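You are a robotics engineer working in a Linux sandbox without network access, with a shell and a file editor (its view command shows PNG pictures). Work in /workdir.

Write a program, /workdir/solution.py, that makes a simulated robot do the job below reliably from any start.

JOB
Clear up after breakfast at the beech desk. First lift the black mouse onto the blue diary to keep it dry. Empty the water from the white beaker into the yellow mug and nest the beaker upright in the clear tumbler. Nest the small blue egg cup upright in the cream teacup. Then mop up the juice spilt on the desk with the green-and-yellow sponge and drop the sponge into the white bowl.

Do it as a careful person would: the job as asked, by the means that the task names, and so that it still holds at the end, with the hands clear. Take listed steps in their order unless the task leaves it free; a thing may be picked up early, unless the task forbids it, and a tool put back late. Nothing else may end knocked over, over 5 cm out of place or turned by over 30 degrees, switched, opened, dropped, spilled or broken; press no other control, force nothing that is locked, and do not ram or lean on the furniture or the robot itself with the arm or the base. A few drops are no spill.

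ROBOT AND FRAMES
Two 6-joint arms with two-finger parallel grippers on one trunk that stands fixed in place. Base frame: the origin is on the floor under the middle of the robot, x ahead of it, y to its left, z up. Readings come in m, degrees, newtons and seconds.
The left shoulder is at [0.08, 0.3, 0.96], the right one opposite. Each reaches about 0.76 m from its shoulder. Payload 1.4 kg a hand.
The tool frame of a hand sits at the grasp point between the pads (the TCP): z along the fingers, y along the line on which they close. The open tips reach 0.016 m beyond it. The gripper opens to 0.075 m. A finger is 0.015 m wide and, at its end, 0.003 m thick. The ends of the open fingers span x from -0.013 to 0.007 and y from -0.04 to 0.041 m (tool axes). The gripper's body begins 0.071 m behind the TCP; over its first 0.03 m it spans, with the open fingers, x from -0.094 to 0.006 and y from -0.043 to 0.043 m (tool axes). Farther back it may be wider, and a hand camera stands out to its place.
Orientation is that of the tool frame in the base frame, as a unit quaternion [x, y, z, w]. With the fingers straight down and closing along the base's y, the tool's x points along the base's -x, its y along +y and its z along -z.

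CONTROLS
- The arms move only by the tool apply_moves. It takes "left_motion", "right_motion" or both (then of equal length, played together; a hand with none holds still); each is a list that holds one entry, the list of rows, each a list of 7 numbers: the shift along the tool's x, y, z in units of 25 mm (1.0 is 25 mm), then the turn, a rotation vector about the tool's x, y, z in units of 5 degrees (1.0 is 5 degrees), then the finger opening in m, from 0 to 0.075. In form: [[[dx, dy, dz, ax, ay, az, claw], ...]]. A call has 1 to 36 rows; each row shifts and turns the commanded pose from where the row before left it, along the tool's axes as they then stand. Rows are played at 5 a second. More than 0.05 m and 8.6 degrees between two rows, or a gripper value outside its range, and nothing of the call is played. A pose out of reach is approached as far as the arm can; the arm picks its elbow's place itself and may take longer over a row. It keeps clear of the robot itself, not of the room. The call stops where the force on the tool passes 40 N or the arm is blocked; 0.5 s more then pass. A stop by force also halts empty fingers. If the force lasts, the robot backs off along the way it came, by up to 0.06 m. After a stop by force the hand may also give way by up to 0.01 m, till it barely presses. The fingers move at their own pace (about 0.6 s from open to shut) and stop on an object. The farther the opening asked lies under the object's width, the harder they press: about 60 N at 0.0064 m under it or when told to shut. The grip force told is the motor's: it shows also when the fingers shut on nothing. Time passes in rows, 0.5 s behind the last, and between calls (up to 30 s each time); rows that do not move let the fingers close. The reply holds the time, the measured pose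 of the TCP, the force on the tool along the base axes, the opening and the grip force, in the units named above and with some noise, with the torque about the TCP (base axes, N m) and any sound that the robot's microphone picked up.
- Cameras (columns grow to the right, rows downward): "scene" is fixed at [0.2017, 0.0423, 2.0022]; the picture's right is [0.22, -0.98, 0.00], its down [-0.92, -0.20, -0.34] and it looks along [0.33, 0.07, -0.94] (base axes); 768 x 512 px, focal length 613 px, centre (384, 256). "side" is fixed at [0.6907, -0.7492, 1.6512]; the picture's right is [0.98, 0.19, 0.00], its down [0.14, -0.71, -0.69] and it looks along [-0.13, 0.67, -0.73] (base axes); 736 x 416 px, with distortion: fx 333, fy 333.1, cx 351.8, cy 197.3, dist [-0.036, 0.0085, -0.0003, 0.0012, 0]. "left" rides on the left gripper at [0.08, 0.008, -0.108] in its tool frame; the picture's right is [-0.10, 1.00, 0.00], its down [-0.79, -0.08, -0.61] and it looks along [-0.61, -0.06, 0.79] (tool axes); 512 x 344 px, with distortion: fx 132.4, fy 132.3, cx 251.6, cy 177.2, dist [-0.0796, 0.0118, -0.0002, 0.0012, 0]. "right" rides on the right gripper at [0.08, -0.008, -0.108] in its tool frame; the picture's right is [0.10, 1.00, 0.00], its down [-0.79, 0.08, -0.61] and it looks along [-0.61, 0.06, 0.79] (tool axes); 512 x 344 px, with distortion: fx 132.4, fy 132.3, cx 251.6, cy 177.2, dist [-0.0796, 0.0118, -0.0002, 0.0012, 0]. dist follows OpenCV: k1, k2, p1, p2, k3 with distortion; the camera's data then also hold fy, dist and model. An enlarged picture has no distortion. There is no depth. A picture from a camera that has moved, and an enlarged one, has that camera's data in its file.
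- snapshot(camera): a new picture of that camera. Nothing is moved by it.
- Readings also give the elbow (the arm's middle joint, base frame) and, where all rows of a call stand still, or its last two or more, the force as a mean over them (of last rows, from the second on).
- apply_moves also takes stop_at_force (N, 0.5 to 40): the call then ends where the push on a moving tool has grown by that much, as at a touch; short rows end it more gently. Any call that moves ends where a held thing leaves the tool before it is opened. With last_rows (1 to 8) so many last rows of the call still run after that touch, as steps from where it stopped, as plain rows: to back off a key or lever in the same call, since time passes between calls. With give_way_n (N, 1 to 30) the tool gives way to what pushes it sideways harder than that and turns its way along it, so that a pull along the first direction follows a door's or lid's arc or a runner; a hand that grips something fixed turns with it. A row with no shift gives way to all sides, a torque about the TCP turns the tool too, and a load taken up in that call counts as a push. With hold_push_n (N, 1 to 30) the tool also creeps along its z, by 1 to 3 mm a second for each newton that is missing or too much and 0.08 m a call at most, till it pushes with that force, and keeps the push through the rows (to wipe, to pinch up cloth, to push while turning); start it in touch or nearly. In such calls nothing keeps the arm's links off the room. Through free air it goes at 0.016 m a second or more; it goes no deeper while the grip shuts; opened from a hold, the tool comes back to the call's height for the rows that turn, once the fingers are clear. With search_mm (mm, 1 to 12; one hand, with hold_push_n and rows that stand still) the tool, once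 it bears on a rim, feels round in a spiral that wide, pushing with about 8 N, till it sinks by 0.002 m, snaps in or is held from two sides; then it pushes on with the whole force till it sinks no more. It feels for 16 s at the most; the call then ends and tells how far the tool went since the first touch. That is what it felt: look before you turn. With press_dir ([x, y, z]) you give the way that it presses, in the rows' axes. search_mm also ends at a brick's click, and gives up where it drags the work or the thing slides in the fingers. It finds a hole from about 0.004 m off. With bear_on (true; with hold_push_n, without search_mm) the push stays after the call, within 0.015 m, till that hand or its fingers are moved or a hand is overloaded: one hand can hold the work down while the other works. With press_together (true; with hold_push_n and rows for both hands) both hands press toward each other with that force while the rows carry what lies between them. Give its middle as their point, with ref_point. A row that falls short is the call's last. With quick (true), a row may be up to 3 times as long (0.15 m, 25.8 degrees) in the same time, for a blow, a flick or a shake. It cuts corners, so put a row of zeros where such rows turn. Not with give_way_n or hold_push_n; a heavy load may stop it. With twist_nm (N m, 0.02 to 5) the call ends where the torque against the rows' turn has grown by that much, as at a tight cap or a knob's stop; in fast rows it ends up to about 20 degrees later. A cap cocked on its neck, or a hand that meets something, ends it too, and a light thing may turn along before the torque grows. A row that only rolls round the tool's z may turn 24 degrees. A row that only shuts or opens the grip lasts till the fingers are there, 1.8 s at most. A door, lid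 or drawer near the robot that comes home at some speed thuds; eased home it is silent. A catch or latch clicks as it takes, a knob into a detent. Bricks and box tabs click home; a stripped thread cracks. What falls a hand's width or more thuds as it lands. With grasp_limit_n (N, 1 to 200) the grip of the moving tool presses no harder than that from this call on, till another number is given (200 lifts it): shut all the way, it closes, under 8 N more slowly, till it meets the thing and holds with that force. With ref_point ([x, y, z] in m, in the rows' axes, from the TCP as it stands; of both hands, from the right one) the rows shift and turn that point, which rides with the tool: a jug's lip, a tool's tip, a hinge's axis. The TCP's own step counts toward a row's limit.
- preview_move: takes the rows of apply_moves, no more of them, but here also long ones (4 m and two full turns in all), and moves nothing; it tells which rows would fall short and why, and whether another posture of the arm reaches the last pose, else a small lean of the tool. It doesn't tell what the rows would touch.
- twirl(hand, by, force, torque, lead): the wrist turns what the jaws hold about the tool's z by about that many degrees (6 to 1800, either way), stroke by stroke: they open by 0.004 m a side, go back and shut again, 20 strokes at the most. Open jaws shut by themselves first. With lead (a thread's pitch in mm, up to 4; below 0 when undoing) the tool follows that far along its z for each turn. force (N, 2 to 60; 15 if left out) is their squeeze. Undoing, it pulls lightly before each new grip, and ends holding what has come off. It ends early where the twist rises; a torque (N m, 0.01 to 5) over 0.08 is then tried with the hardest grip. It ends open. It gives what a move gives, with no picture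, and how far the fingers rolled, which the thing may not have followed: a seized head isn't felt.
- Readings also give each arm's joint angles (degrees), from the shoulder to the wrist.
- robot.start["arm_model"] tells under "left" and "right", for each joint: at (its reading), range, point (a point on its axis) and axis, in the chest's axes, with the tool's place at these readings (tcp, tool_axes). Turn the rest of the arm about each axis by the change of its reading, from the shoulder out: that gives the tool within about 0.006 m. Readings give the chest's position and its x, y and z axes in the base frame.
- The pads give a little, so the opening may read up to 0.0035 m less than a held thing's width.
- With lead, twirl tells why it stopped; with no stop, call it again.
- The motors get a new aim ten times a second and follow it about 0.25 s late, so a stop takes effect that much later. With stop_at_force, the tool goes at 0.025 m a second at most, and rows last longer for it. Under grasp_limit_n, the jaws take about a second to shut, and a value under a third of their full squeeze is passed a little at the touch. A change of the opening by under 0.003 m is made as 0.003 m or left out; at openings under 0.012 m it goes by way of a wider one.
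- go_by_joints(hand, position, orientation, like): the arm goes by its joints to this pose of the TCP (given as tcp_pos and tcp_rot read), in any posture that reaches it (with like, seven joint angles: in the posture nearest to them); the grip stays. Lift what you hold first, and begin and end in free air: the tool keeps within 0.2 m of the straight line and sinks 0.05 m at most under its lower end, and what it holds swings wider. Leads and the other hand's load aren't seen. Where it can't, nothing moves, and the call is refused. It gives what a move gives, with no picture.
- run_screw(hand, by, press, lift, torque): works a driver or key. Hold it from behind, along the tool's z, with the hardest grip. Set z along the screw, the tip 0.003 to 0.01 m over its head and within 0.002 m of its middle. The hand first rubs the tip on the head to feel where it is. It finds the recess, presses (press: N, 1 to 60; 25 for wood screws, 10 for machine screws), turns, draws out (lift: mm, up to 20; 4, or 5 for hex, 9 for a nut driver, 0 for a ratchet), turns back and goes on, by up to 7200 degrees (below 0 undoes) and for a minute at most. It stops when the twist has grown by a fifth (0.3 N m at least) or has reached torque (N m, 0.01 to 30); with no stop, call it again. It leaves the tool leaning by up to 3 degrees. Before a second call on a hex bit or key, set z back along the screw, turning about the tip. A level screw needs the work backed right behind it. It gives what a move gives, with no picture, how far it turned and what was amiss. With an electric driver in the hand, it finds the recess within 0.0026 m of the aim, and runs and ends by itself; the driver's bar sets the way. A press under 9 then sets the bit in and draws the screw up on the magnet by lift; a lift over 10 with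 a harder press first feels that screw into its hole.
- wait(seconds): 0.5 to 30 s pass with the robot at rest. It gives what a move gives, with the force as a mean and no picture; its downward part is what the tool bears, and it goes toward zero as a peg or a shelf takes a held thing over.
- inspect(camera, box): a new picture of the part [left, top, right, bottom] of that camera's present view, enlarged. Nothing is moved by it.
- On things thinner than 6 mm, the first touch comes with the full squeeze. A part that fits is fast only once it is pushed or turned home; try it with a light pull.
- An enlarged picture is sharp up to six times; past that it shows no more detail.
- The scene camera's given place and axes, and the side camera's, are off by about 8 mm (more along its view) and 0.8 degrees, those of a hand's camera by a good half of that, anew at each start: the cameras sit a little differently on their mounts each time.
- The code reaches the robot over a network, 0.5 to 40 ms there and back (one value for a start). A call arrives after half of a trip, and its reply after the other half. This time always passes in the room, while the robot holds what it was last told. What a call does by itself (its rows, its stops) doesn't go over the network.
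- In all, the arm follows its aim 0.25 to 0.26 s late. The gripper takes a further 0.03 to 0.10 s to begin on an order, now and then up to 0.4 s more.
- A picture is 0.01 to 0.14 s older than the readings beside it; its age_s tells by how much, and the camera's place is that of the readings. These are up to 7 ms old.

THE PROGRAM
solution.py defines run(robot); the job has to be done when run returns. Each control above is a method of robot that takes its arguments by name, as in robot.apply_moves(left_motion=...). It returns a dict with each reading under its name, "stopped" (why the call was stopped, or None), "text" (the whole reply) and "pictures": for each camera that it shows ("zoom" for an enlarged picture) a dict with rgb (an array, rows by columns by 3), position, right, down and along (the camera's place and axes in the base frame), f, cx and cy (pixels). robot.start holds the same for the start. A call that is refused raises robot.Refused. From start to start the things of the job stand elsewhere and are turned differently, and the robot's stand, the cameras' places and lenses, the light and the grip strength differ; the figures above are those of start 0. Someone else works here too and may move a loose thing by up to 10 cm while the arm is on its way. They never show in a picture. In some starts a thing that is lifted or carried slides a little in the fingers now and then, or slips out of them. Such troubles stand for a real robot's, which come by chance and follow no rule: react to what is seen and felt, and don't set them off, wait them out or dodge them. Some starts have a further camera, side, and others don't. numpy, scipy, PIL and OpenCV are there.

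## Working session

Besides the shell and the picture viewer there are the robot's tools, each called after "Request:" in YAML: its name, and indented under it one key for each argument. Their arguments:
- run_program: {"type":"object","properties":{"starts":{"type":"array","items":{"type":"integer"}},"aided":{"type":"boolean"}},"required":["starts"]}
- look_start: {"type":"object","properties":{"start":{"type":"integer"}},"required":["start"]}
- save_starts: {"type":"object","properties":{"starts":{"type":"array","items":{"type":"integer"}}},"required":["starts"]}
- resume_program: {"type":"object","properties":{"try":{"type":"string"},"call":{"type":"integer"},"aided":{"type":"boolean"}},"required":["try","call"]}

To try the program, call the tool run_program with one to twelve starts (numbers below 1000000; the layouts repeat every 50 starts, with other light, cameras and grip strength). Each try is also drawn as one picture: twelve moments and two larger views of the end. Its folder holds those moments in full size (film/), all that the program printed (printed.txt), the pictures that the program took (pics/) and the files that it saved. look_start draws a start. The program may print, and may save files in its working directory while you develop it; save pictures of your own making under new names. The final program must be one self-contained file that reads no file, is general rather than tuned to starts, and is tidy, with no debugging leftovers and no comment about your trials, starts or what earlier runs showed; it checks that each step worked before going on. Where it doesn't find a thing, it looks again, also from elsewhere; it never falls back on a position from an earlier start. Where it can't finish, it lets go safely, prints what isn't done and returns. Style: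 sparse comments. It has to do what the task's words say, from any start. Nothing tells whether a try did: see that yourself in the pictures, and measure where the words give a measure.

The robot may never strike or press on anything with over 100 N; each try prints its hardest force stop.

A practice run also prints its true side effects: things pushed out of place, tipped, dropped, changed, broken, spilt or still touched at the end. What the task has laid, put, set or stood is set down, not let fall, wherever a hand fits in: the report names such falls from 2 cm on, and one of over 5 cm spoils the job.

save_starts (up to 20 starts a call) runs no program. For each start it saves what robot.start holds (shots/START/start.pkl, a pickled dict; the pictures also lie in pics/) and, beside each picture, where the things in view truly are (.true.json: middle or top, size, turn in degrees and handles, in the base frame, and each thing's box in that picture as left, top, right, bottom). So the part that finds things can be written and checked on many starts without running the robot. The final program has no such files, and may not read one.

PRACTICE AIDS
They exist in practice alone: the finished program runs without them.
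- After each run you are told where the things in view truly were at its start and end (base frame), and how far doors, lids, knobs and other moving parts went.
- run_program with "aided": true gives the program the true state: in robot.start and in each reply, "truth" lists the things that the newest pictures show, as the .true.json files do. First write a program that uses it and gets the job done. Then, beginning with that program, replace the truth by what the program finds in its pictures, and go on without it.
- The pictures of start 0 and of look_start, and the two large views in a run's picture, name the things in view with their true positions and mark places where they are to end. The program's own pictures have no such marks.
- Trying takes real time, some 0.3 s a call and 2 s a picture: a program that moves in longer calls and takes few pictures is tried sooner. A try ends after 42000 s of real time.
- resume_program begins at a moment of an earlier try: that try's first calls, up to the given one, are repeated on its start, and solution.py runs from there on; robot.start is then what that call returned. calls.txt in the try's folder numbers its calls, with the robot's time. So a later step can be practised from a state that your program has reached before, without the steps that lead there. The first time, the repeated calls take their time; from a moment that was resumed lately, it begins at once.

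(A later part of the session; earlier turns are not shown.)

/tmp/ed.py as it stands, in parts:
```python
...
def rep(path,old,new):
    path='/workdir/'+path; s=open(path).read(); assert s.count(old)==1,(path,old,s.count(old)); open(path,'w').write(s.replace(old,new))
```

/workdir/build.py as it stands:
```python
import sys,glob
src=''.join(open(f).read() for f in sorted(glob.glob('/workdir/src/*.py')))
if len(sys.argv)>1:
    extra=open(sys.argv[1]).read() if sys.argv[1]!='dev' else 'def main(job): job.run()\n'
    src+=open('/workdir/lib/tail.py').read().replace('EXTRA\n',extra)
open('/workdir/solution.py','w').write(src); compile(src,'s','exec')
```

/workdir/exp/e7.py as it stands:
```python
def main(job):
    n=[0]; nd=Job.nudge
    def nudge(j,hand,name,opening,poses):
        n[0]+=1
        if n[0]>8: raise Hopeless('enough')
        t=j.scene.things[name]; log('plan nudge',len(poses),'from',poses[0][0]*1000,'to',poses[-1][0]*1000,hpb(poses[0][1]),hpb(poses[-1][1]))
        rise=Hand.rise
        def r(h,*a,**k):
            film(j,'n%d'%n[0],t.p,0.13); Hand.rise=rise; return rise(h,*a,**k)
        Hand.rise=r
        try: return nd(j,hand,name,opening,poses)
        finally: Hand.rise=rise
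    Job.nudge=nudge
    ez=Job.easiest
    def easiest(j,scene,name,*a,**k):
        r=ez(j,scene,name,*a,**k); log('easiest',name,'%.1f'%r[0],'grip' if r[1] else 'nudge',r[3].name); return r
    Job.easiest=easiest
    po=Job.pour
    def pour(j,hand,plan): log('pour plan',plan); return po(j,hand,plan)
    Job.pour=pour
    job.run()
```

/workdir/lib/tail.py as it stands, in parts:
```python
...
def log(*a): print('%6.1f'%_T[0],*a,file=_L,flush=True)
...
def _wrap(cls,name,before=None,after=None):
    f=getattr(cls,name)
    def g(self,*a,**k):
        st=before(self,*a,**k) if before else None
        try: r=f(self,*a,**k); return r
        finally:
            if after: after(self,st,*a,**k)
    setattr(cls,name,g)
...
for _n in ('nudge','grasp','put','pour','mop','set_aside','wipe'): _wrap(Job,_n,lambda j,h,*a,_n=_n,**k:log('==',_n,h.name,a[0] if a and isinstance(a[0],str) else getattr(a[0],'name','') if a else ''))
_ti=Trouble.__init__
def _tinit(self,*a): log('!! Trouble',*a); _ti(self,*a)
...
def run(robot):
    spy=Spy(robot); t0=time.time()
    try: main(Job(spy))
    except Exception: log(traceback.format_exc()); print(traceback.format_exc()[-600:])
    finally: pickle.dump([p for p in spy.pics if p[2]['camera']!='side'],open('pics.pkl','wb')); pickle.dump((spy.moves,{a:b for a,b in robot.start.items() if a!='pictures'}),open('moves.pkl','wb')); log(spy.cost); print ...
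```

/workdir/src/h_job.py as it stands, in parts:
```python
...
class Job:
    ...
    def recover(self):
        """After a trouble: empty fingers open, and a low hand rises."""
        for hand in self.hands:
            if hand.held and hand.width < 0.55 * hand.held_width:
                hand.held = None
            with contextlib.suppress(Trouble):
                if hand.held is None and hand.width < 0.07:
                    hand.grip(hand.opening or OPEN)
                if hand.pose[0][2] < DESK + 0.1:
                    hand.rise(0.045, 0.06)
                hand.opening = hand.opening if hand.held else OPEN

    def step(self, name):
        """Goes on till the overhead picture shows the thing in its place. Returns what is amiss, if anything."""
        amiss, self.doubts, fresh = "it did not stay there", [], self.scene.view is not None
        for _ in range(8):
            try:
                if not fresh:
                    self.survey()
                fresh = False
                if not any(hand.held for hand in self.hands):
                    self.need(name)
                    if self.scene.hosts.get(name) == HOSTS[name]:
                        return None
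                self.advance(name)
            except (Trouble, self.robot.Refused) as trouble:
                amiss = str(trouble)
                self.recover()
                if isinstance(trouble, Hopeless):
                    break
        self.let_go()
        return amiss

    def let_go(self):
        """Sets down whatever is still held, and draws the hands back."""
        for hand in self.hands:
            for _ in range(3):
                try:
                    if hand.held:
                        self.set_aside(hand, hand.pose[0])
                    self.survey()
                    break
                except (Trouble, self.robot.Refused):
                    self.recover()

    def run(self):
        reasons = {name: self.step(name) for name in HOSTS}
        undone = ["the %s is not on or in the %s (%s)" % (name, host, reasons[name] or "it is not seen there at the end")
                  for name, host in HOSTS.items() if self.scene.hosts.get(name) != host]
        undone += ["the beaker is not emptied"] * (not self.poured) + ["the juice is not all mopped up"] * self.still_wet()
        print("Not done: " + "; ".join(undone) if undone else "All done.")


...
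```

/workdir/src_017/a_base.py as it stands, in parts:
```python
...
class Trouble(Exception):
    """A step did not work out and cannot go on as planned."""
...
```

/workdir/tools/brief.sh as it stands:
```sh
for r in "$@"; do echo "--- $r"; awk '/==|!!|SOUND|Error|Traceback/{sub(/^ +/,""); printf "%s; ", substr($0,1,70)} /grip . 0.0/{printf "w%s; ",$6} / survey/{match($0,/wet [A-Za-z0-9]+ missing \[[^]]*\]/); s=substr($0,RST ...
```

Request:
run_program:
  starts: [0,6,14,15,18,22,24,26]
  aided: true

```text
start 0: the program ran to its end; ended at 247 s after 204 calls; force stops 0; side effects: none; picture: runs/020_start0/film.png
truly, at the start (base frame, m): computer mouse middle [0.678, -0.3, 0.81], turned 85.0 degrees; diary middle [0.575, -0.437, 0.8], turned 2.0 degrees; tape water cup middle [0.577, 0.125, 0.835], turned -91.0 degrees; mug middle [0.588, -0.018, 0.837], turned -29.0 degrees; tumbler middle [0.696, 0.198, 0.836], turned -40.0 degrees; egg cup middle [0.543, -0.268, 0.821], turned 97.0 degrees; teacup middle [0.631, -0.166, 0.821], turned -174.0 degrees; sponge middle [0.731, 0.357, 0.806]; cereal bowl middle [0.598, 0.549, 0.824], turned -69.0 degrees; audio lead middle [0.776, -0.351, 0.792]; keyboard minus key middle [0.801, -0.183, 0.82], slid to -0.0 (shut 0.0, open 0.002); keyboard plus key middle [0.801, -0.143, 0.82], slid to -0.0 (shut 0.0, open 0.002); keyboard key y middle [0.818, 0.166, 0.817], slid to -0.0 (shut 0.0, open 0.002)
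truly, at the end (base frame, m): computer mouse middle [0.585, -0.438, 0.83], turned 89.0 degrees; diary middle [0.575, -0.437, 0.8], turned 5.0 degrees; tape water cup middle [0.7, 0.197, 0.847], turned -78.0 degrees; mug middle [0.588, -0.018, 0.837], turned -29.0 degrees; tumbler middle [0.696, 0.198, 0.836], turned -39.0 degrees; egg cup middle [0.643, -0.165, 0.828], turned 105.0 degrees; teacup middle [0.631, -0.166, 0.821], turned -174.0 degrees; sponge middle [0.599, 0.55, 0.83]; cereal bowl middle [0.598, 0.549, 0.824], turned -69.0 degrees
truly, parts that move: keyboard minus key slides from 0 (shut) to 2 (open) mm: -0 at the start, -0 to -0 on the way, -0 at the end; keyboard plus key slides from 0 (shut) to 2 (open) mm: -0 at the start, -0 to -0 on the way, -0 at the end; keyboard key y slides from 0 (shut) to 2 (open) mm: -0 at the start, -0 to -0 on the way, -0 at the end; keyboard key x slides from 0 (shut) to 2 (open) mm: -0 at the start, -0 to -0 on the way, -0 at the end; keyboard key c slides from 0 (shut) to 2 (open) mm: -0 at the start, -0 to -0 on the way, -0 at the end; keyboard space key slides from 0 (shut) to 2 (open) mm: -0 at the start, -0 to -0 on the way, -0 at the end; keyboard key a slides from 0 (shut) to 2 (open) mm: -0 at the start, -0 to -0 on the way, -0 at the end; keyboard key s slides from 0 (shut) to 2 (open) mm: -0 at the start, -0 to -0 on the way, -0 at the end
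All done.
sim 247 real 3824

start 6: the program ran to its end; ended at 268 s after 186 calls; force stops 0; side effects: none; picture: runs/020_start6/film.png
truly, at the start (base frame, m): computer mouse middle [0.628, -0.355, 0.81], turned 103.0 degrees; diary middle [0.525, -0.487, 0.8], turned 2.0 degrees; tape water cup middle [0.652, -0.008, 0.835], turned 178.0 degrees; mug middle [0.531, 0.031, 0.837], turned 175.0 degrees; tumbler middle [0.596, 0.144, 0.836], turned -179.0 degrees; egg cup middle [0.488, -0.352, 0.821], turned -50.0 degrees; teacup middle [0.563, -0.211, 0.821], turned -162.0 degrees; sponge middle [0.714, 0.301, 0.806]; cereal bowl middle [0.618, 0.531, 0.824], turned 76.0 degrees; memory stick dock middle [0.76, 0.48, 0.802], turned -90.0 degrees; keyboard key y middle [0.768, 0.116, 0.817], slid to -0.0 (shut 0.0, open 0.002); amplifier middle [0.634, 0.59, 0.696], turned -90.0 degrees; keyboard key x middle [0.768, 0.096, 0.817], slid to -0.0 (shut 0.0, open 0.002); audio lead middle [0.726, -0.401, 0.792]; keyboard key a middle [0.791, 0.123, 0.817], slid to -0.0 (shut 0.0, open 0.002); keyboard key c middle [0.768, 0.077, 0.818], slid to -0.0 (shut 0.0, open 0.002)
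truly, at the end (base frame, m): computer mouse middle [0.538, -0.487, 0.83], turned 90.0 degrees; diary middle [0.525, -0.487, 0.8], turned 4.0 degrees; tape water cup middle [0.599, 0.145, 0.847], turned 147.0 degrees; mug middle [0.531, 0.031, 0.837], turned 175.0 degrees; tumbler middle [0.596, 0.144, 0.836], turned -178.0 degrees; egg cup middle [0.573, -0.207, 0.828], turned -33.0 degrees; teacup middle [0.563, -0.211, 0.821], turned -162.0 degrees; sponge middle [0.62, 0.531, 0.83]; cereal bowl middle [0.618, 0.531, 0.824], turned 76.0 degrees
truly, parts that move: keyboard key y slides from 0 (shut) to 2 (open) mm: -0 at the start, -0 to -0 on the way, -0 at the end; keyboard key x slides from 0 (shut) to 2 (open) mm: -0 at the start, -0 to -0 on the way, -0 at the end; keyboard key a slides from 0 (shut) to 2 (open) mm: -0 at the start, -0 to -0 on the way, -0 at the end; keyboard key c slides from 0 (shut) to 2 (open) mm: -0 at the start, -0 to -0 on the way, -0 at the end; keyboard key s slides from 0 (shut) to 2 (open) mm: -0 at the start, -0 to -0 on the way, -0 at the end; keyboard space key slides from 0 (shut) to 2 (open) mm: -0 at the start, -0 to -0 on the way, -0 at the end; keyboard key v slides from 0 (shut) to 2 (open) mm: -0 at the start, -0 to -0 on the way, -0 at the end; keyboard minus key slides from 0 (shut) to 2 (open) mm: -0 at the start, -0 to -0 on the way, -0 at the end
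All done.
sim 268 real 3996

start 14: the program ran to its end; ended at 282 s after 224 calls; force stops 0; side effects: none; picture: runs/020_start14/film.png
truly, at the start (base frame, m): computer mouse middle [0.64, -0.187, 0.81], turned 179.0 degrees; diary middle [0.525, -0.387, 0.8], turned 2.0 degrees; tape water cup middle [0.661, 0.165, 0.835], turned 62.0 degrees; mug middle [0.534, 0.08, 0.837], turned -179.0 degrees; tumbler middle [0.531, 0.255, 0.836], turned 68.0 degrees; egg cup middle [0.502, -0.265, 0.821], turned -137.0 degrees; teacup middle [0.608, -0.056, 0.821], turned 5.0 degrees; sponge middle [0.706, 0.33, 0.806]; cereal bowl middle [0.605, 0.62, 0.824], turned -138.0 degrees; audio lead middle [0.726, -0.301, 0.792]; keyboard key y middle [0.768, 0.216, 0.817], slid to -0.0 (shut 0.0, open 0.002); keyboard space key middle [0.743, 0.132, 0.818], slid to -0.0 (shut 0.0, open 0.002); keyboard key x middle [0.768, 0.196, 0.817], slid to -0.0 (shut 0.0, open 0.002); keyboard key c middle [0.768, 0.177, 0.818], slid to -0.0 (shut 0.0, open 0.002); keyboard minus key middle [0.751, -0.133, 0.82], slid to -0.0 (shut 0.0, open 0.002); keyboard key v middle [0.768, 0.157, 0.818], slid to -0.0 (shut 0.0, open 0.002)
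truly, at the end (base frame, m): computer mouse middle [0.54, -0.39, 0.83], turned 96.0 degrees; diary middle [0.525, -0.387, 0.8], turned 11.0 degrees; tape water cup middle [0.533, 0.253, 0.847], turned 53.0 degrees; mug middle [0.534, 0.08, 0.837], turned -179.0 degrees; tumbler middle [0.531, 0.255, 0.836], turned 68.0 degrees; egg cup middle [0.596, -0.057, 0.828], turned -120.0 degrees; teacup middle [0.608, -0.056, 0.821], turned 5.0 degrees; sponge middle [0.606, 0.622, 0.83]; cereal bowl middle [0.605, 0.62, 0.824], turned -138.0 degrees; audio lead middle [0.726, -0.301, 0.792]
truly, parts that move: keyboard key y slides from 0 (shut) to 2 (open) mm: -0 at the start, -0 to -0 on the way, -0 at the end; keyboard space key slides from 0 (shut) to 2 (open) mm: -0 at the start, -0 to -0 on the way, -0 at the end; keyboard key x slides from 0 (shut) to 2 (open) mm: -0 at the start, -0 to -0 on the way, -0 at the end; keyboard key c slides from 0 (shut) to 2 (open) mm: -0 at the start, -0 to -0 on the way, -0 at the end; keyboard minus key slides from 0 (shut) to 2 (open) mm: -0 at the start, -0 to -0 on the way, -0 at the end; keyboard key v slides from 0 (shut) to 2 (open) mm: -0 at the start, -0 to -0 on the way, -0 at the end; keyboard plus key slides from 0 (shut) to 2 (open) mm: -0 at the start, -0 to -0 on the way, -0 at the end; keyboard right key slides from 0 (shut) to 2 (open) mm: -0 at the start, -0 to -0 on the way, -0 at the end
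All done.
sim 282 real 4084

start 15: the program ran to its end; ended at 273 s after 220 calls; force stops 0; side effects: none; picture: runs/020_start15/film.png
truly, at the start (base frame, m): computer mouse middle [0.69, -0.36, 0.81], turned -90.0 degrees; diary middle [0.575, -0.487, 0.8], turned 2.0 degrees; tape water cup middle [0.709, 0.003, 0.835], turned -84.0 degrees; mug middle [0.601, -0.071, 0.837], turned 115.0 degrees; tumbler middle [0.552, 0.147, 0.836], turned 19.0 degrees; egg cup middle [0.562, -0.363, 0.821], turned 40.0 degrees; teacup middle [0.629, -0.221, 0.821], turned 70.0 degrees; sponge middle [0.697, 0.22, 0.806]; cereal bowl middle [0.628, 0.459, 0.824], turned 66.0 degrees; audio lead middle [0.776, -0.401, 0.792]; keyboard minus key middle [0.801, -0.233, 0.82], slid to -0.0 (shut 0.0, open 0.002); keyboard plus key middle [0.801, -0.193, 0.82], slid to -0.0 (shut 0.0, open 0.002); keyboard right key middle [0.829, -0.233, 0.82], slid to -0.0 (shut 0.0, open 0.002); keyboard left key middle [0.829, -0.193, 0.82], slid to -0.0 (shut 0.0, open 0.002)
truly, at the end (base frame, m): computer mouse middle [0.588, -0.489, 0.83], turned -87.0 degrees; diary middle [0.575, -0.487, 0.8], turned 8.0 degrees; tape water cup middle [0.556, 0.148, 0.847], turned -71.0 degrees; mug middle [0.601, -0.071, 0.837], turned 115.0 degrees; tumbler middle [0.552, 0.147, 0.836], turned 19.0 degrees; egg cup middle [0.625, -0.231, 0.828], turned 53.0 degrees; teacup middle [0.63, -0.22, 0.821], turned 70.0 degrees; sponge middle [0.629, 0.459, 0.83]; cereal bowl middle [0.628, 0.459, 0.824], turned 66.0 degrees
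truly, parts that move: keyboard minus key slides from 0 (shut) to 2 (open) mm: -0 at the start, -0 to -0 on the way, -0 at the end; keyboard plus key slides from 0 (shut) to 2 (open) mm: -0 at the start, -0 to -0 on the way, -0 at the end; keyboard right key slides from 0 (shut) to 2 (open) mm: -0 at the start, -0 to -0 on the way, -0 at the end; keyboard left key slides from 0 (shut) to 2 (open) mm: -0 at the start, -0 to -0 on the way, -0 at the end; keyboard key y slides from 0 (shut) to 2 (open) mm: -0 at the start, -0 to -0 on the way, -0 at the end; keyboard key x slides from 0 (shut) to 2 (open) mm: -0 at the start, -0 to -0 on the way, -0 at the end; keyboard key c slides from 0 (shut) to 2 (open) mm: -0 at the start, -0 to -0 on the way, -0 at the end; keyboard key a slides from 0 (shut) to 2 (open) mm: -0 at the start, -0 to -0 on the way, -0 at the end
All done.
sim 273 real 4067

start 18: the program ran to its end; ended at 262 s after 222 calls; force stops 0; side effects: none; picture: runs/020_start18/film.png
truly, at the start (base frame, m): computer mouse middle [0.64, -0.31, 0.81], turned -90.0 degrees; diary middle [0.525, -0.437, 0.8], turned 2.0 degrees; tape water cup middle [0.615, 0.116, 0.835], turned 1.0 degrees; mug middle [0.615, -0.024, 0.837], turned 177.0 degrees; tumbler middle [0.626, 0.211, 0.836], turned -174.0 degrees; egg cup middle [0.519, -0.329, 0.821], turned -76.0 degrees; teacup middle [0.53, -0.179, 0.821], turned 7.0 degrees; sponge middle [0.694, 0.388, 0.806]; cereal bowl middle [0.522, 0.492, 0.824], turned 9.0 degrees; audio lead middle [0.726, -0.351, 0.792]; keyboard minus key middle [0.751, -0.183, 0.82], slid to -0.0 (shut 0.0, open 0.002); keyboard plus key middle [0.751, -0.143, 0.82], slid to -0.0 (shut 0.0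, open 0.002); keyboard key y middle [0.768, 0.166, 0.817], slid to -0.0 (shut 0.0, open 0.002); keyboard key x middle [0.768, 0.146, 0.817], slid to -0.0 (shut 0.0, open 0.002); keyboard right key middle [0.779, -0.183, 0.82], slid to -0.0 (shut 0.0, open 0.002); keyboard space key middle [0.743, 0.082, 0.818], slid to -0.0 (shut 0.0, open 0.002)
truly, at the end (base frame, m): computer mouse middle [0.538, -0.438, 0.83], turned -88.0 degrees; diary middle [0.525, -0.437, 0.8], turned 6.0 degrees; tape water cup middle [0.63, 0.209, 0.847], turned -1.0 degrees; mug middle [0.615, -0.024, 0.837], turned 177.0 degrees; tumbler middle [0.626, 0.211, 0.836], turned -174.0 degrees; egg cup middle [0.518, -0.179, 0.828], turned -55.0 degrees; teacup middle [0.53, -0.178, 0.821], turned 6.0 degrees; sponge middle [0.524, 0.492, 0.83]; cereal bowl middle [0.522, 0.492, 0.824], turned 9.0 degrees
truly, parts that move: keyboard minus key slides from 0 (shut) to 2 (open) mm: -0 at the start, -0 to -0 on the way, -0 at the end; keyboard plus key slides from 0 (shut) to 2 (open) mm: -0 at the start, -0 to -0 on the way, -0 at the end; keyboard key y slides from 0 (shut) to 2 (open) mm: -0 at the start, -0 to -0 on the way, -0 at the end; keyboard key x slides from 0 (shut) to 2 (open) mm: -0 at the start, -0 to -0 on the way, -0 at the end; keyboard right key slides from 0 (shut) to 2 (open) mm: -0 at the start, -0 to -0 on the way, -0 at the end; keyboard space key slides from 0 (shut) to 2 (open) mm: -0 at the start, -0 to -0 on the way, -0 at the end; keyboard left key slides from 0 (shut) to 2 (open) mm: -0 at the start, -0 to -0 on the way, -0 at the end; keyboard down key slides from 0 (shut) to 2 (open) mm: -0 at the start, -0 to -0 on the way, -0 at the end
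All done.
sim 262 real 3951

start 22: the program ran to its end; ended at 246 s after 202 calls; force stops 0; side effects: none; picture: runs/020_start22/film.png
truly, at the start (base frame, m): computer mouse middle [0.67, -0.31, 0.81], turned -96.0 degrees; diary middle [0.575, -0.437, 0.8], turned 2.0 degrees; tape water cup middle [0.678, -0.004, 0.835], turned 172.0 degrees; mug middle [0.558, 0.003, 0.837], turned -20.0 degrees; tumbler middle [0.599, 0.167, 0.836], turned 56.0 degrees; egg cup middle [0.566, -0.303, 0.821], turned 84.0 degrees; teacup middle [0.611, -0.178, 0.821], turned -164.0 degrees; sponge middle [0.728, 0.287, 0.806]; cereal bowl middle [0.61, 0.527, 0.824], turned -13.0 degrees; audio lead middle [0.776, -0.351, 0.792]; keyboard minus key middle [0.801, -0.183, 0.82], slid to -0.0 (shut 0.0, open 0.002); keyboard plus key middle [0.801, -0.143, 0.82], slid to -0.0 (shut 0.0, open 0.002); keyboard key y middle [0.818, 0.166, 0.817], slid to -0.0 (shut 0.0, open 0.002)
truly, at the end (base frame, m): computer mouse middle [0.582, -0.438, 0.83], turned -90.0 degrees; diary middle [0.575, -0.437, 0.8], turned 6.0 degrees; tape water cup middle [0.601, 0.17, 0.847], turned -167.0 degrees; mug middle [0.558, 0.003, 0.837], turned -20.0 degrees; tumbler middle [0.599, 0.167, 0.836], turned 56.0 degrees; egg cup middle [0.623, -0.174, 0.828], turned 96.0 degrees; teacup middle [0.612, -0.178, 0.821], turned -164.0 degrees; sponge middle [0.611, 0.528, 0.83]; cereal bowl middle [0.61, 0.527, 0.824], turned -13.0 degrees
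truly, parts that move: keyboard minus key slides from 0 (shut) to 2 (open) mm: -0 at the start, -0 to -0 on the way, -0 at the end; keyboard plus key slides from 0 (shut) to 2 (open) mm: -0 at the start, -0 to -0 on the way, -0 at the end; keyboard key y slides from 0 (shut) to 2 (open) mm: -0 at the start, -0 to -0 on the way, -0 at the end; keyboard key x slides from 0 (shut) to 2 (open) mm: -0 at the start, -0 to -0 on the way, -0 at the end; keyboard key c slides from 0 (shut) to 2 (open) mm: -0 at the start, -0 to -0 on the way, -0 at the end; keyboard space key slides from 0 (shut) to 2 (open) mm: -0 at the start, -0 to -0 on the way, -0 at the end; keyboard key a slides from 0 (shut) to 2 (open) mm: -0 at the start, -0 to -0 on the way, -0 at the end; keyboard key s slides from 0 (shut) to 2 (open) mm: -0 at the start, -0 to -0 on the way, -0 at the end
All done.
sim 245 real 3781

start 24: the program ran to its end; ended at 229 s after 186 calls; force stops 0; side effects: none; picture: runs/020_start24/film.png
truly, at the start (base frame, m): computer mouse middle [0.638, -0.274, 0.81], turned -81.0 degrees; diary middle [0.525, -0.387, 0.8], turned 2.0 degrees; tape water cup middle [0.543, 0.203, 0.835], turned 48.0 degrees; mug middle [0.646, -0.06, 0.837], turned -92.0 degrees; tumbler middle [0.648, 0.254, 0.836], turned -91.0 degrees; egg cup middle [0.635, -0.182, 0.821], turned 6.0 degrees; teacup middle [0.514, -0.033, 0.821], turned -141.0 degrees; sponge middle [0.677, 0.389, 0.806]; cereal bowl middle [0.6, 0.618, 0.824], turned 155.0 degrees; audio lead middle [0.726, -0.301, 0.792]; keyboard key y middle [0.768, 0.216, 0.817], slid to -0.0 (shut 0.0, open 0.002); keyboard space key middle [0.743, 0.132, 0.818], slid to -0.0 (shut 0.0, open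 0.002); keyboard key x middle [0.768, 0.196, 0.817], slid to -0.0 (shut 0.0, open 0.002); keyboard minus key middle [0.751, -0.133, 0.82], slid to -0.0 (shut 0.0, open 0.002); keyboard key c middle [0.768, 0.177, 0.818], slid to -0.0 (shut 0.0, open 0.002); keyboard key v middle [0.768, 0.157, 0.818], slid to -0.0 (shut 0.0, open 0.002)
truly, at the end (base frame, m): computer mouse middle [0.53, -0.387, 0.83], turned -89.0 degrees; diary middle [0.525, -0.387, 0.8], turned 3.0 degrees; tape water cup middle [0.652, 0.253, 0.847], turned 55.0 degrees; mug middle [0.646, -0.06, 0.837], turned -92.0 degrees; tumbler middle [0.648, 0.254, 0.836], turned -91.0 degrees; egg cup middle [0.523, -0.025, 0.828], turned 26.0 degrees; teacup middle [0.514, -0.033, 0.821], turned -142.0 degrees; sponge middle [0.602, 0.62, 0.831]; cereal bowl middle [0.6, 0.618, 0.824], turned 155.0 degrees; audio lead middle [0.726, -0.301, 0.792]
truly, parts that move: keyboard key y slides from 0 (shut) to 2 (open) mm: -0 at the start, -0 to -0 on the way, -0 at the end; keyboard space key slides from 0 (shut) to 2 (open) mm: -0 at the start, -0 to -0 on the way, -0 at the end; keyboard key x slides from 0 (shut) to 2 (open) mm: -0 at the start, -0 to -0 on the way, -0 at the end; keyboard minus key slides from 0 (shut) to 2 (open) mm: -0 at the start, -0 to -0 on the way, -0 at the end; keyboard key c slides from 0 (shut) to 2 (open) mm: -0 at the start, -0 to -0 on the way, -0 at the end; keyboard key v slides from 0 (shut) to 2 (open) mm: -0 at the start, -0 to -0 on the way, -0 at the end; keyboard plus key slides from 0 (shut) to 2 (open) mm: -0 at the start, -0 to -0 on the way, -0 at the end; keyboard right key slides from 0 (shut) to 2 (open) mm: -0 at the start, -0 to -0 on the way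, -0 at the end
All done.
sim 229 real 3643

start 26: the program ran to its end; ended at 268 s after 212 calls; force stops 0; side effects: none; picture: runs/020_start26/film.png
truly, at the start (base frame, m): computer mouse middle [0.651, -0.284, 0.81], turned -165.0 degrees; diary middle [0.525, -0.437, 0.8], turned 2.0 degrees; tape water cup middle [0.656, 0.179, 0.835], turned 33.0 degrees; mug middle [0.59, -0.013, 0.837], turned 147.0 degrees; tumbler middle [0.546, 0.127, 0.836], turned 74.0 degrees; egg cup middle [0.552, -0.315, 0.821], turned 110.0 degrees; teacup middle [0.503, -0.16, 0.821], turned 102.0 degrees; sponge middle [0.701, 0.409, 0.806]; cereal bowl middle [0.581, 0.584, 0.824], turned 174.0 degrees; audio lead middle [0.726, -0.351, 0.792]; keyboard minus key middle [0.751, -0.183, 0.82], slid to -0.0 (shut 0.0, open 0.002); keyboard plus key middle [0.751, -0.143, 0.82], slid to -0.0 (shut 0.0, open 0.002); keyboard key y middle [0.768, 0.166, 0.817], slid to -0.0 (shut 0.0, open 0.002); keyboard right key middle [0.779, -0.183, 0.82], slid to -0.0 (shut 0.0, open 0.002); keyboard key x middle [0.768, 0.146, 0.817], slid to -0.0 (shut 0.0, open 0.002); keyboard space key middle [0.743, 0.082, 0.818], slid to -0.0 (shut 0.0, open 0.002)
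truly, at the end (base frame, m): computer mouse middle [0.536, -0.439, 0.83], turned -90.0 degrees; diary middle [0.525, -0.437, 0.8], turned 8.0 degrees; tape water cup middle [0.548, 0.127, 0.847], turned 67.0 degrees; mug middle [0.59, -0.013, 0.837], turned 147.0 degrees; tumbler middle [0.546, 0.127, 0.836], turned 74.0 degrees; egg cup middle [0.506, -0.172, 0.828], turned 128.0 degrees; teacup middle [0.503, -0.16, 0.821], turned 102.0 degrees; sponge middle [0.582, 0.584, 0.83]; cereal bowl middle [0.581, 0.584, 0.824], turned 174.0 degrees
truly, parts that move: keyboard minus key slides from 0 (shut) to 2 (open) mm: -0 at the start, -0 to -0 on the way, -0 at the end; keyboard plus key slides from 0 (shut) to 2 (open) mm: -0 at the start, -0 to -0 on the way, -0 at the end; keyboard key y slides from 0 (shut) to 2 (open) mm: -0 at the start, -0 to -0 on the way, -0 at the end; keyboard right key slides from 0 (shut) to 2 (open) mm: -0 at the start, -0 to -0 on the way, -0 at the end; keyboard key x slides from 0 (shut) to 2 (open) mm: -0 at the start, -0 to -0 on the way, -0 at the end; keyboard space key slides from 0 (shut) to 2 (open) mm: -0 at the start, -0 to -0 on the way, -0 at the end; keyboard left key slides from 0 (shut) to 2 (open) mm: -0 at the start, -0 to -0 on the way, -0 at the end; keyboard down key slides from 0 (shut) to 2 (open) mm: -0 at the start, -0 to -0 on the way, -0 at the end
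All done.
sim 268 real 3882
```

```bash
cd /workdir; cp -r src src_020; bash tools/brief.sh runs/020_start* | cut -c1-260; cat tools/after.py
```

```text
--- runs/020_start0
[s001 wet 884]
22.5 grasp right mouse; w63.7; 36.6 put right diary; [s013 wet 892]
53.0 grasp left beaker; w62.7; 69.6 pour left ; 101.7 put left tumbler; [s026 wet 892]
118.6 grasp right egg cup; w48.1; 133.5 put right teacup; [s036 wet 892]
151.7 nudge left sponge; [s040 wet 892]
175.6 grasp left sponge; w35.1; 193.8 mop left ; 193.8 wipe left ; 211.2 wipe left ; [s050 wet 0 missing ['sponge']]
226.2 put left bowl; [s054 wet 0]
--- runs/020_start14
[s001 wet 856]
23.7 nudge right mouse; [s007 wet 965]
43.5 grasp right mouse; w64.8; 59.3 put right diary; [s016 wet 965]
76.6 grasp left beaker; w63.0; 91.9 pour left ; 123.2 put left tumbler; [s029 wet 965]
138.7 grasp right egg cup; w47.9; 153.6 put right teacup; [s039 wet 965]
175.1 nudge left sponge; [s043 wet 965]
198.8 grasp left sponge; w38.8; 215.2 mop left ; 215.2 wipe left ; 235.7 wipe left ; 247.8 wipe left ; [s053 wet 0 missing ['sponge']]
261.4 put left bowl; [s056 wet 0]
--- runs/020_start15
[s001 wet 835]
23.4 nudge right mouse; [s007 wet 835]
43.3 grasp right mouse; w64.4; 59.4 put right diary; [s016 wet 835]
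76.0 grasp left beaker; w62.6; 93.7 pour left ; 126.1 put left tumbler; [s029 wet 835]
143.2 grasp right egg cup; w47.2; 158.4 put right teacup; [s039 wet 841]
177.1 nudge left sponge; [s043 wet 841]
199.6 grasp left sponge; w35.6; 217.6 mop left ; 217.6 wipe left ; 237.0 wipe left ; [s052 wet 0 missing ['sponge']]
252.2 put left bowl; [s056 wet 0]
--- runs/020_start18
[s001 wet 914]
22.9 nudge right mouse; [s007 wet 914]
42.6 grasp right mouse; w65.0; 57.6 put right diary; [s016 wet 914]
73.1 grasp left beaker; w62.4; 86.8 pour left ; 117.9 put left tumbler; [s030 wet 914]
135.4 grasp right egg cup; w46.8; 149.7 put right teacup; [s040 wet 917]
166.5 nudge left sponge; [s044 wet 917]
192.0 grasp left sponge; w36.8; 210.0 mop left ; 210.0 wipe left ; 229.1 wipe left ; [s053 wet 0 missing ['sponge']]
244.2 put left bowl; [s057 wet 0]
--- runs/020_start22
[s001 wet 848]
22.5 nudge right mouse; [s007 wet 891]
40.2 grasp right mouse; w64.8; 55.5 put right diary; [s016 wet 891]
71.4 grasp left beaker; w61.8; 88.1 pour left ; 119.2 put left tumbler; [s029 wet 891]
134.6 grasp right egg cup; w47.7; 149.6 put right teacup; [s040 wet 891]
171.8 grasp left sponge; w34.2; 191.9 mop left ; 191.9 wipe left ; 212.0 wipe left ; [s049 wet 0 missing ['sponge']]
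227.0 put left bowl; [s053 wet 0]
--- runs/020_start24
[s001 wet 903]
24.2 grasp right mouse; w65.1; 37.4 put right diary; [s013 wet 903]
54.4 grasp left beaker; w63.0; 69.7 pour left ; 102.0 put left tumbler; [s028 wet 903]
119.7 grasp right egg cup; w47.9; 136.0 put right teacup; [s038 wet 903]
154.5 grasp left sponge; w33.9; 172.5 mop left ; 172.5 wipe left ; 191.2 wipe left ; [s047 wet 0 missing ['sponge']]
206.6 put left bowl; [s051 wet 0]
--- runs/020_start26
[s001 wet None]
23.5 nudge right mouse; [s007 wet None]
43.3 grasp right mouse; w64.7; 58.5 put right diary; [s016 wet None]
74.1 grasp left beaker; w63.2; 88.7 pour left ; 119.0 put left tumbler; [s029 wet 829]
135.1 grasp right egg cup; w47.6; 151.3 put right teacup; [s039 wet 829]
170.2 nudge left sponge; [s043 wet 829]
195.1 grasp left sponge; w37.4; 212.8 mop left ; 212.8 wipe left ; 231.6 wipe left ; [s052 wet 0 missing ['sponge']]
246.3 put left bowl; [s056 wet 0]
--- runs/020_start6
[s001 wet 831]
23.0 grasp right mouse; w64.3; 36.0 put right diary; [s012 wet 837]
51.6 grasp right beaker; w62.6; 67.4 pour right ; 101.3 put right tumbler; [s025 wet 839]
118.6 grasp right egg cup; w46.7; 133.1 put right teacup; [s035 wet 842]
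151.3 nudge left sponge; 163.2 !! Trouble the sponge is not where it was; [s039 wet 842]
171.6 nudge left sponge; [s043 wet 845]
195.8 grasp left sponge; w35.5; 213.4 mop left ; 213.4 wipe left ; 232.6 wipe left ; [s052 wet 0 missing ['sponge']]
247.6 put left bowl; [s056 wet 0]
"crop of the last overhead tiles around mug/tumbler/puddle: python3 tools/after.py runs..."
import sys,re; sys.path.insert(0,'/workdir/lib')
from dev import *
ims=[]
for run in sys.argv[1:]:
    pics=pickle.load(open(run+'/pics.pkl','rb'))
    k=max(i for i,p in enumerate(pics) if 'scene' in p[3])
    views=[View(pics[k][3]['scene'])]+[View(p[3]['zoom']) for p in pics[k+1:] if p[2]['camera']=='scene']
    v=plan_view(views); L=[l for l in open(run+'/log.txt') if ' survey' in l][-1]
    m=np.array(re.search(r'mug\((-?\d+),(-?\d+)',L).groups()+(790,),float)/1000
    u=int(v.project(m)[0]); im=np.clip(v.raw*1.35,0,255).astype(np.uint8)[130:450,max(u-340,0):max(u-340,0)+560,::-1].copy()
    cv2.putText(im,run[5:],(3,15),0,0.5,(0,255,255)); ims.append(cv2.resize(im,None,fx=1.25,fy=1.25,interpolation=cv2.INTER_CUBIC))
ims+=[ims[0]*0]*(len(ims)%2)
cv2.imwrite('view/a.png',np.vstack([np.hstack(ims[i:i+2]) for i in range(0,len(ims),2)]))
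```

```bash
cd /workdir; export OMP_NUM_THREADS=1; python3 tools/after.py runs/020_start*; ls runs/020_start14/film
```

```text
00_0s.png
01_24s.png
02_43s.png
03_64s.png
04_77s.png
05_103s.png
06_127s.png
07_158s.png
08_185s.png
09_222s.png
10_261s.png
11_282s.png
```

View /workdir/view/a.png

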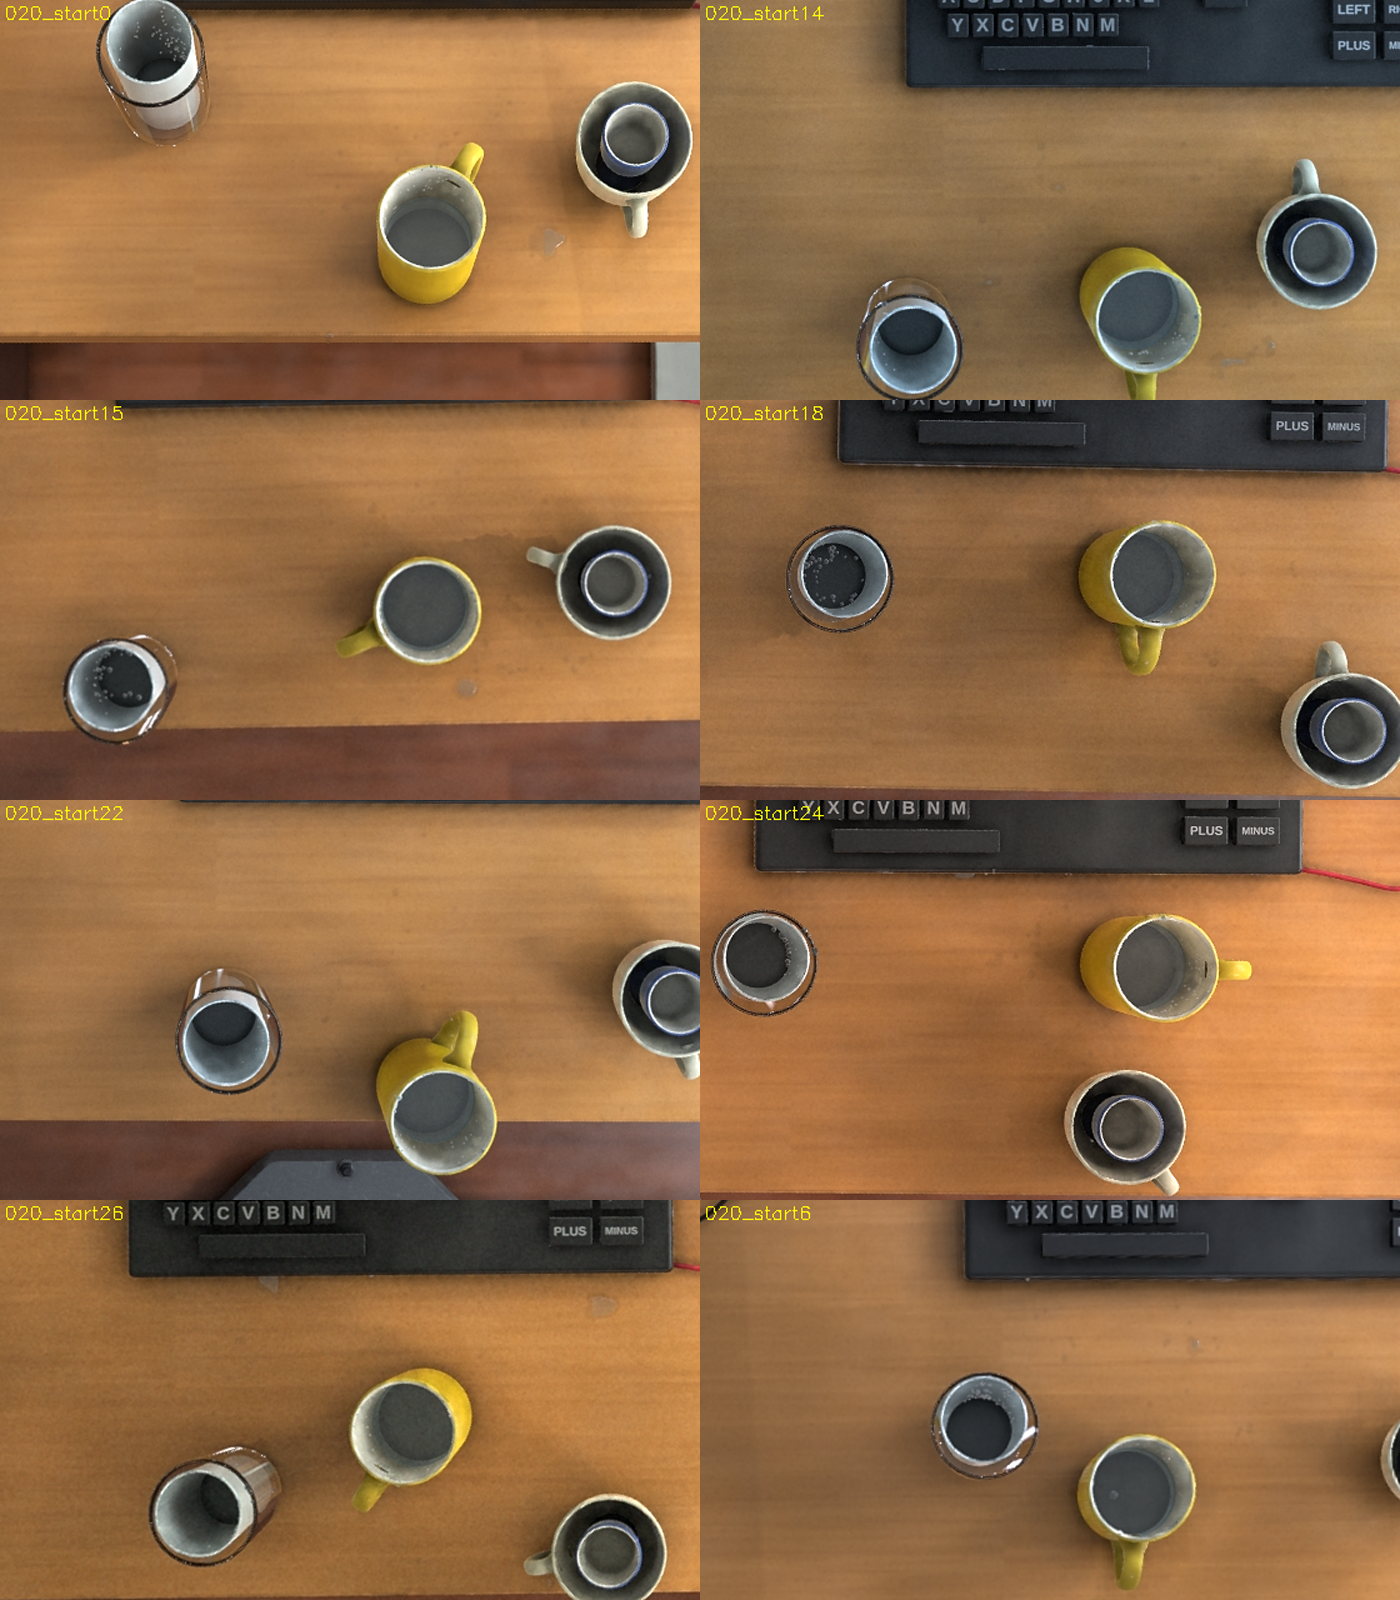

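View /workdir/runs/020_start14/film.png

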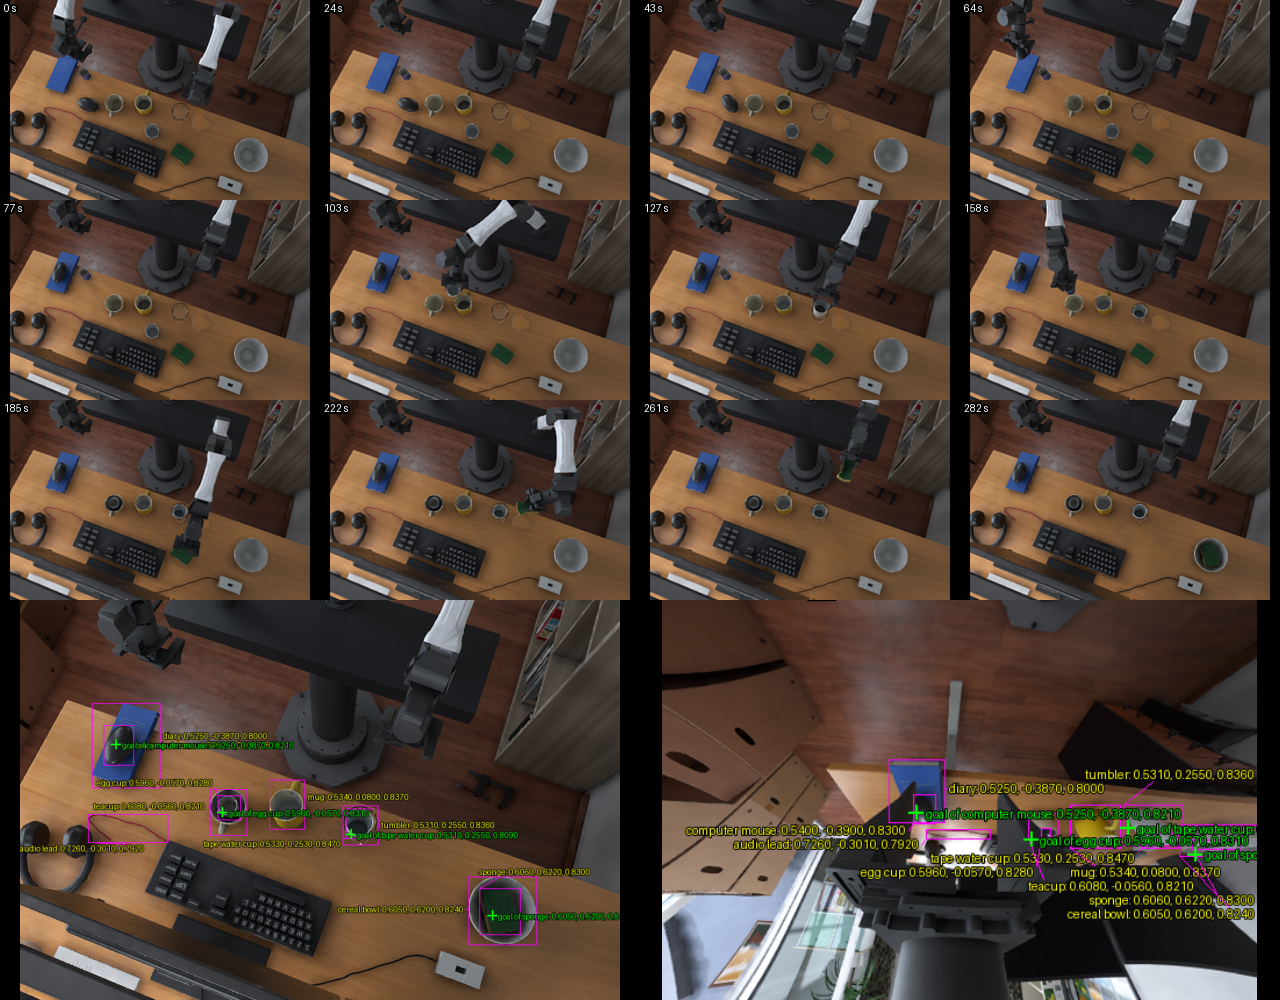

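```bash
cd /workdir; for s in 14 26 15; do grep " survey" runs/020_start$s/log.txt | grep -o "dia([^)]*)" | tr '\n' ' '; echo; done; grep -A22 "== put right diary" runs/020_start14/log.txt | cut -c1-200; grep -B8 -A3 "!!" runs/020_start6/log.txt | cut -c1-220
```

```text
dia(510,-372,4) dia(510,-372,4) dia(510,-373,4) dia(510,-373,4) dia(510,-373,4) dia(510,-373,4) dia(510,-373,4) dia(510,-373,4) 
dia(523,-428,4) dia(523,-428,4) dia(523,-428,4) dia(523,-428,4) dia(523,-428,4) dia(523,-428,4) dia(523,-428,4) dia(523,-428,4) 
dia(581,-494,5) dia(581,-494,5) dia(581,-494,5) dia(581,-494,5) dia(581,-494,5) dia(581,-494,5) dia(581,-494,5) dia(581,-494,5) 
  59.3 == put right diary
  64.2   move r 2 [ 434.2 -356.8  930. ] [ 2.2 45.3 -5. ] err [-0.9  0.1  1.8] 0.5 F [ 4.9 -1.  -0.3]
  64.2 look013 r d[1.9 0.5 3.6] r[ 0.7 -0.5  0. ] f[ 0.2 -2.9] held[ 3.2  0.5 24.2][ 0.1 -0.6  0.1] w64.8 mou:0.81/36 mou:0.84/36 egg:0.97/39 tea:0.78/27 mug:0.82/27 bea:0.79/19 dia:0.95/96
  66.7   move r 1 [ 523.3 -373.3  853.3] [ 1.9 45.3 -5. ] err [-4.   1.4 -2.5] 0.5 F [-4.2 -0.1 -0.4]
  66.7 look014 r d[1.4 2.  0.4] r[-0.9  0.4 -0.3] f[-0.   0.3] held[ 2.8  0.5 23.9][ 0. -0.  0.] w64.8 mou:0.82/36 mou:0.85/37 egg:0.73/78 dia:1.00/99
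  68.1   move r 1 [ 523.1 -373.6  845.9] [ 2.3 44.7 -5. ] err [-1.   0.6 -1. ] 0.3 F [-0.6  2.1  1.5]
  68.1 look015 r d[-0.5  0.5  0.4] r[ 0.4 -0.1  0.1] f[ 0.  -0.5] held[ 2.7  0.6 24.2][-0.   0.3 -0. ] w64.8 mou:0.83/36 mou:0.88/37 egg:0.91/74 dia:1.00/94
  69.8   move r 1 [ 523.  -374.   831.2] [ 2.1 45.  -5. ] err [ 3.6 -1.8  5.1] 0.8 F [ 0.3 -0.5  3.6]
  71.9   grip r 75.0 -> 74.5 F 0.0
  74.0   move r 1 [ 527.1 -374.8  896.4] [ 1.9 46.  -5.2] err [ 5.2 -0.7  5.4] 1.3 F [-0.2  0.1 -2.8]
  76.6   move r 3 [ 300. -300.  960.] [-0. 15.  0.] err [ 4.2 -0.9  4.4] 0.8 F [ 3.9 -0.4  1.5]
  76.6 survey016 ['mouse'] wet 965 missing [] dia(510,-373,4) bow(585,636) tea(580,-45) mug(535,93) tum(514,267) bea(645,177) egg(487,-252) mou(525,-373,15) spo(688,344,76)
  76.6 easiest beaker 4.9 grip left
  76.6 == grasp left beaker
  84.8   move l 3 [637.6 176.7 928.5] [ 2.1 55.  -0. ] err [ 0.  -1.5 -0.7] 0.5 F [-3.3  0.7  0.9]
  84.8 look017 l d[-1.5  0.3 -2. ] r[ 0.3 -0.4  0.2] f[-2.7  0.9] mug:0.87/23 bea:0.94/80 spo:0.90/66
  86.2   move l 1 [634.9 177.6 905.5] [ 2.1 55.   0. ] err [-0.2  1.2  0.9] 0.1 F [ 4.4 -1.9  2. ]
  86.2 look018 l d[-0.5 -1.8  0. ] r[-0.1 -0.2 -0.2] f[-0.7  0.7] mug:0.81/32 bea:0.96/76 spo:0.88/63
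  87.9   move l 1 [634.2 178.3 873.5] [ 2.1 55.   0. ] err [-0.5  1.8 -0.5] 0.4 F [ 0.6 -0.9  2.8]
  87.9 look019 l d[-0.3  0.4  0.2] r[-0.4  0.3 -0.3] f[-0.8 -0.1] mug:0.86/44 bea:0.98/65 spo:0.56/59
  90.4   grip l 0.0 -> 63.0 F 41.6
  91.9   move l 1 [633.3 178.6 903.2] [ 1.8 54.4 -0.5] err [ -7.5   2.6 -19.6] 2.9 F [ 0.2  0.5 -4.1]
  91.9 look020 l d[-0.5  1.  -0.4] r[ 0.1 -0.   0.3] held[-7.2  0.5 83.3][ 0.1  0.1 -0.2] w63.0 bea:0.97/59 mug:0.90/41 spo:0.74/54
 151.3 easiest sponge 3.4 nudge left
 151.3 plan nudge 10 from [689.1 310.  848.3] to [621.4 302.  824.3] [-4.3 50.   0. ] [40.7 50.   0. ]
 151.3 == nudge left sponge
 159.4   move l 2 [649.1 309.3 930. ] [-4.3 50.   0. ] err [ 1.8 -0.5  1.1] 0.4 F [ 2.  -0.8  1.6]
 159.4 look036 l d[ 0.5 -1.  -0.8] r[-0.2  0.3  0.2] f[1.2 0. ] bea:0.80/53 spo:0.65/53
 161.4   move l 1 [690.3 310.  883.3] [-4.4 50.   0. ] err [-0.8 -0.1  0.1] 0.3 F [-9.5 -0.1 -1.3]
 161.4 look037 l d[-1.4  0.5  0.1] r[ 0.1 -0.1 -0.1] f[ 1.5 -0.1] spo:0.77/63
 163.2   move l 1 [691.8 310.  848.3] [-5. 50.  0.] err [-0.9 -0.1  0.6] 0.1 F [ 2.1 -0.8  1.9]
 163.2 !! Trouble the sponge is not where it was
 163.2 look038 l d[0.3 0.1 0.1] r[ 0.  0. -0.] f[0. 0.] spo:0.48/58
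 165.2   grip l 56.0 -> 55.9 F 0.0
 167.2   move l 1 [691.  309.2 893.9] [-4.9 49.8 -0. ] err [-1.  -1.3 -5.8] 0.5 F [ 0.7 -0.4 -2. ]
```

```bash
cd /workdir; export OMP_NUM_THREADS=1; python3 - <<'E'
import sys; sys.path.insert(0,'/workdir/lib')
from ed import *
rep('src/h_job.py','with contextlib.suppress(Trouble):','with contextlib.suppress(Trouble, self.robot.Refused):')
rep('src/h_job.py','''            except (Trouble, self.robot.Refused) as trouble:
''','''            except Exception as trouble:
''')
rep('src/h_job.py','''                except (Trouble, self.robot.Refused):
                    self.recover()''','''                except Exception:
                    self.recover()''')
rep('src/h_job.py','''        print("Not done''','''        undone += ["the %s is still in the hand" % hand.held.name for hand in self.hands if hand.held]
        print("Not done''')
rep('lib/tail.py','_ti=Trouble.__init__','''_wrap(Job,'recover',lambda j:isinstance(sys.exc_info()[1],Trouble) or log('!! Error',traceback.format_exc()))
_ti=Trouble.__init__''')
E
python3 build.py exp/e7.py
```

```text
(no output)
```

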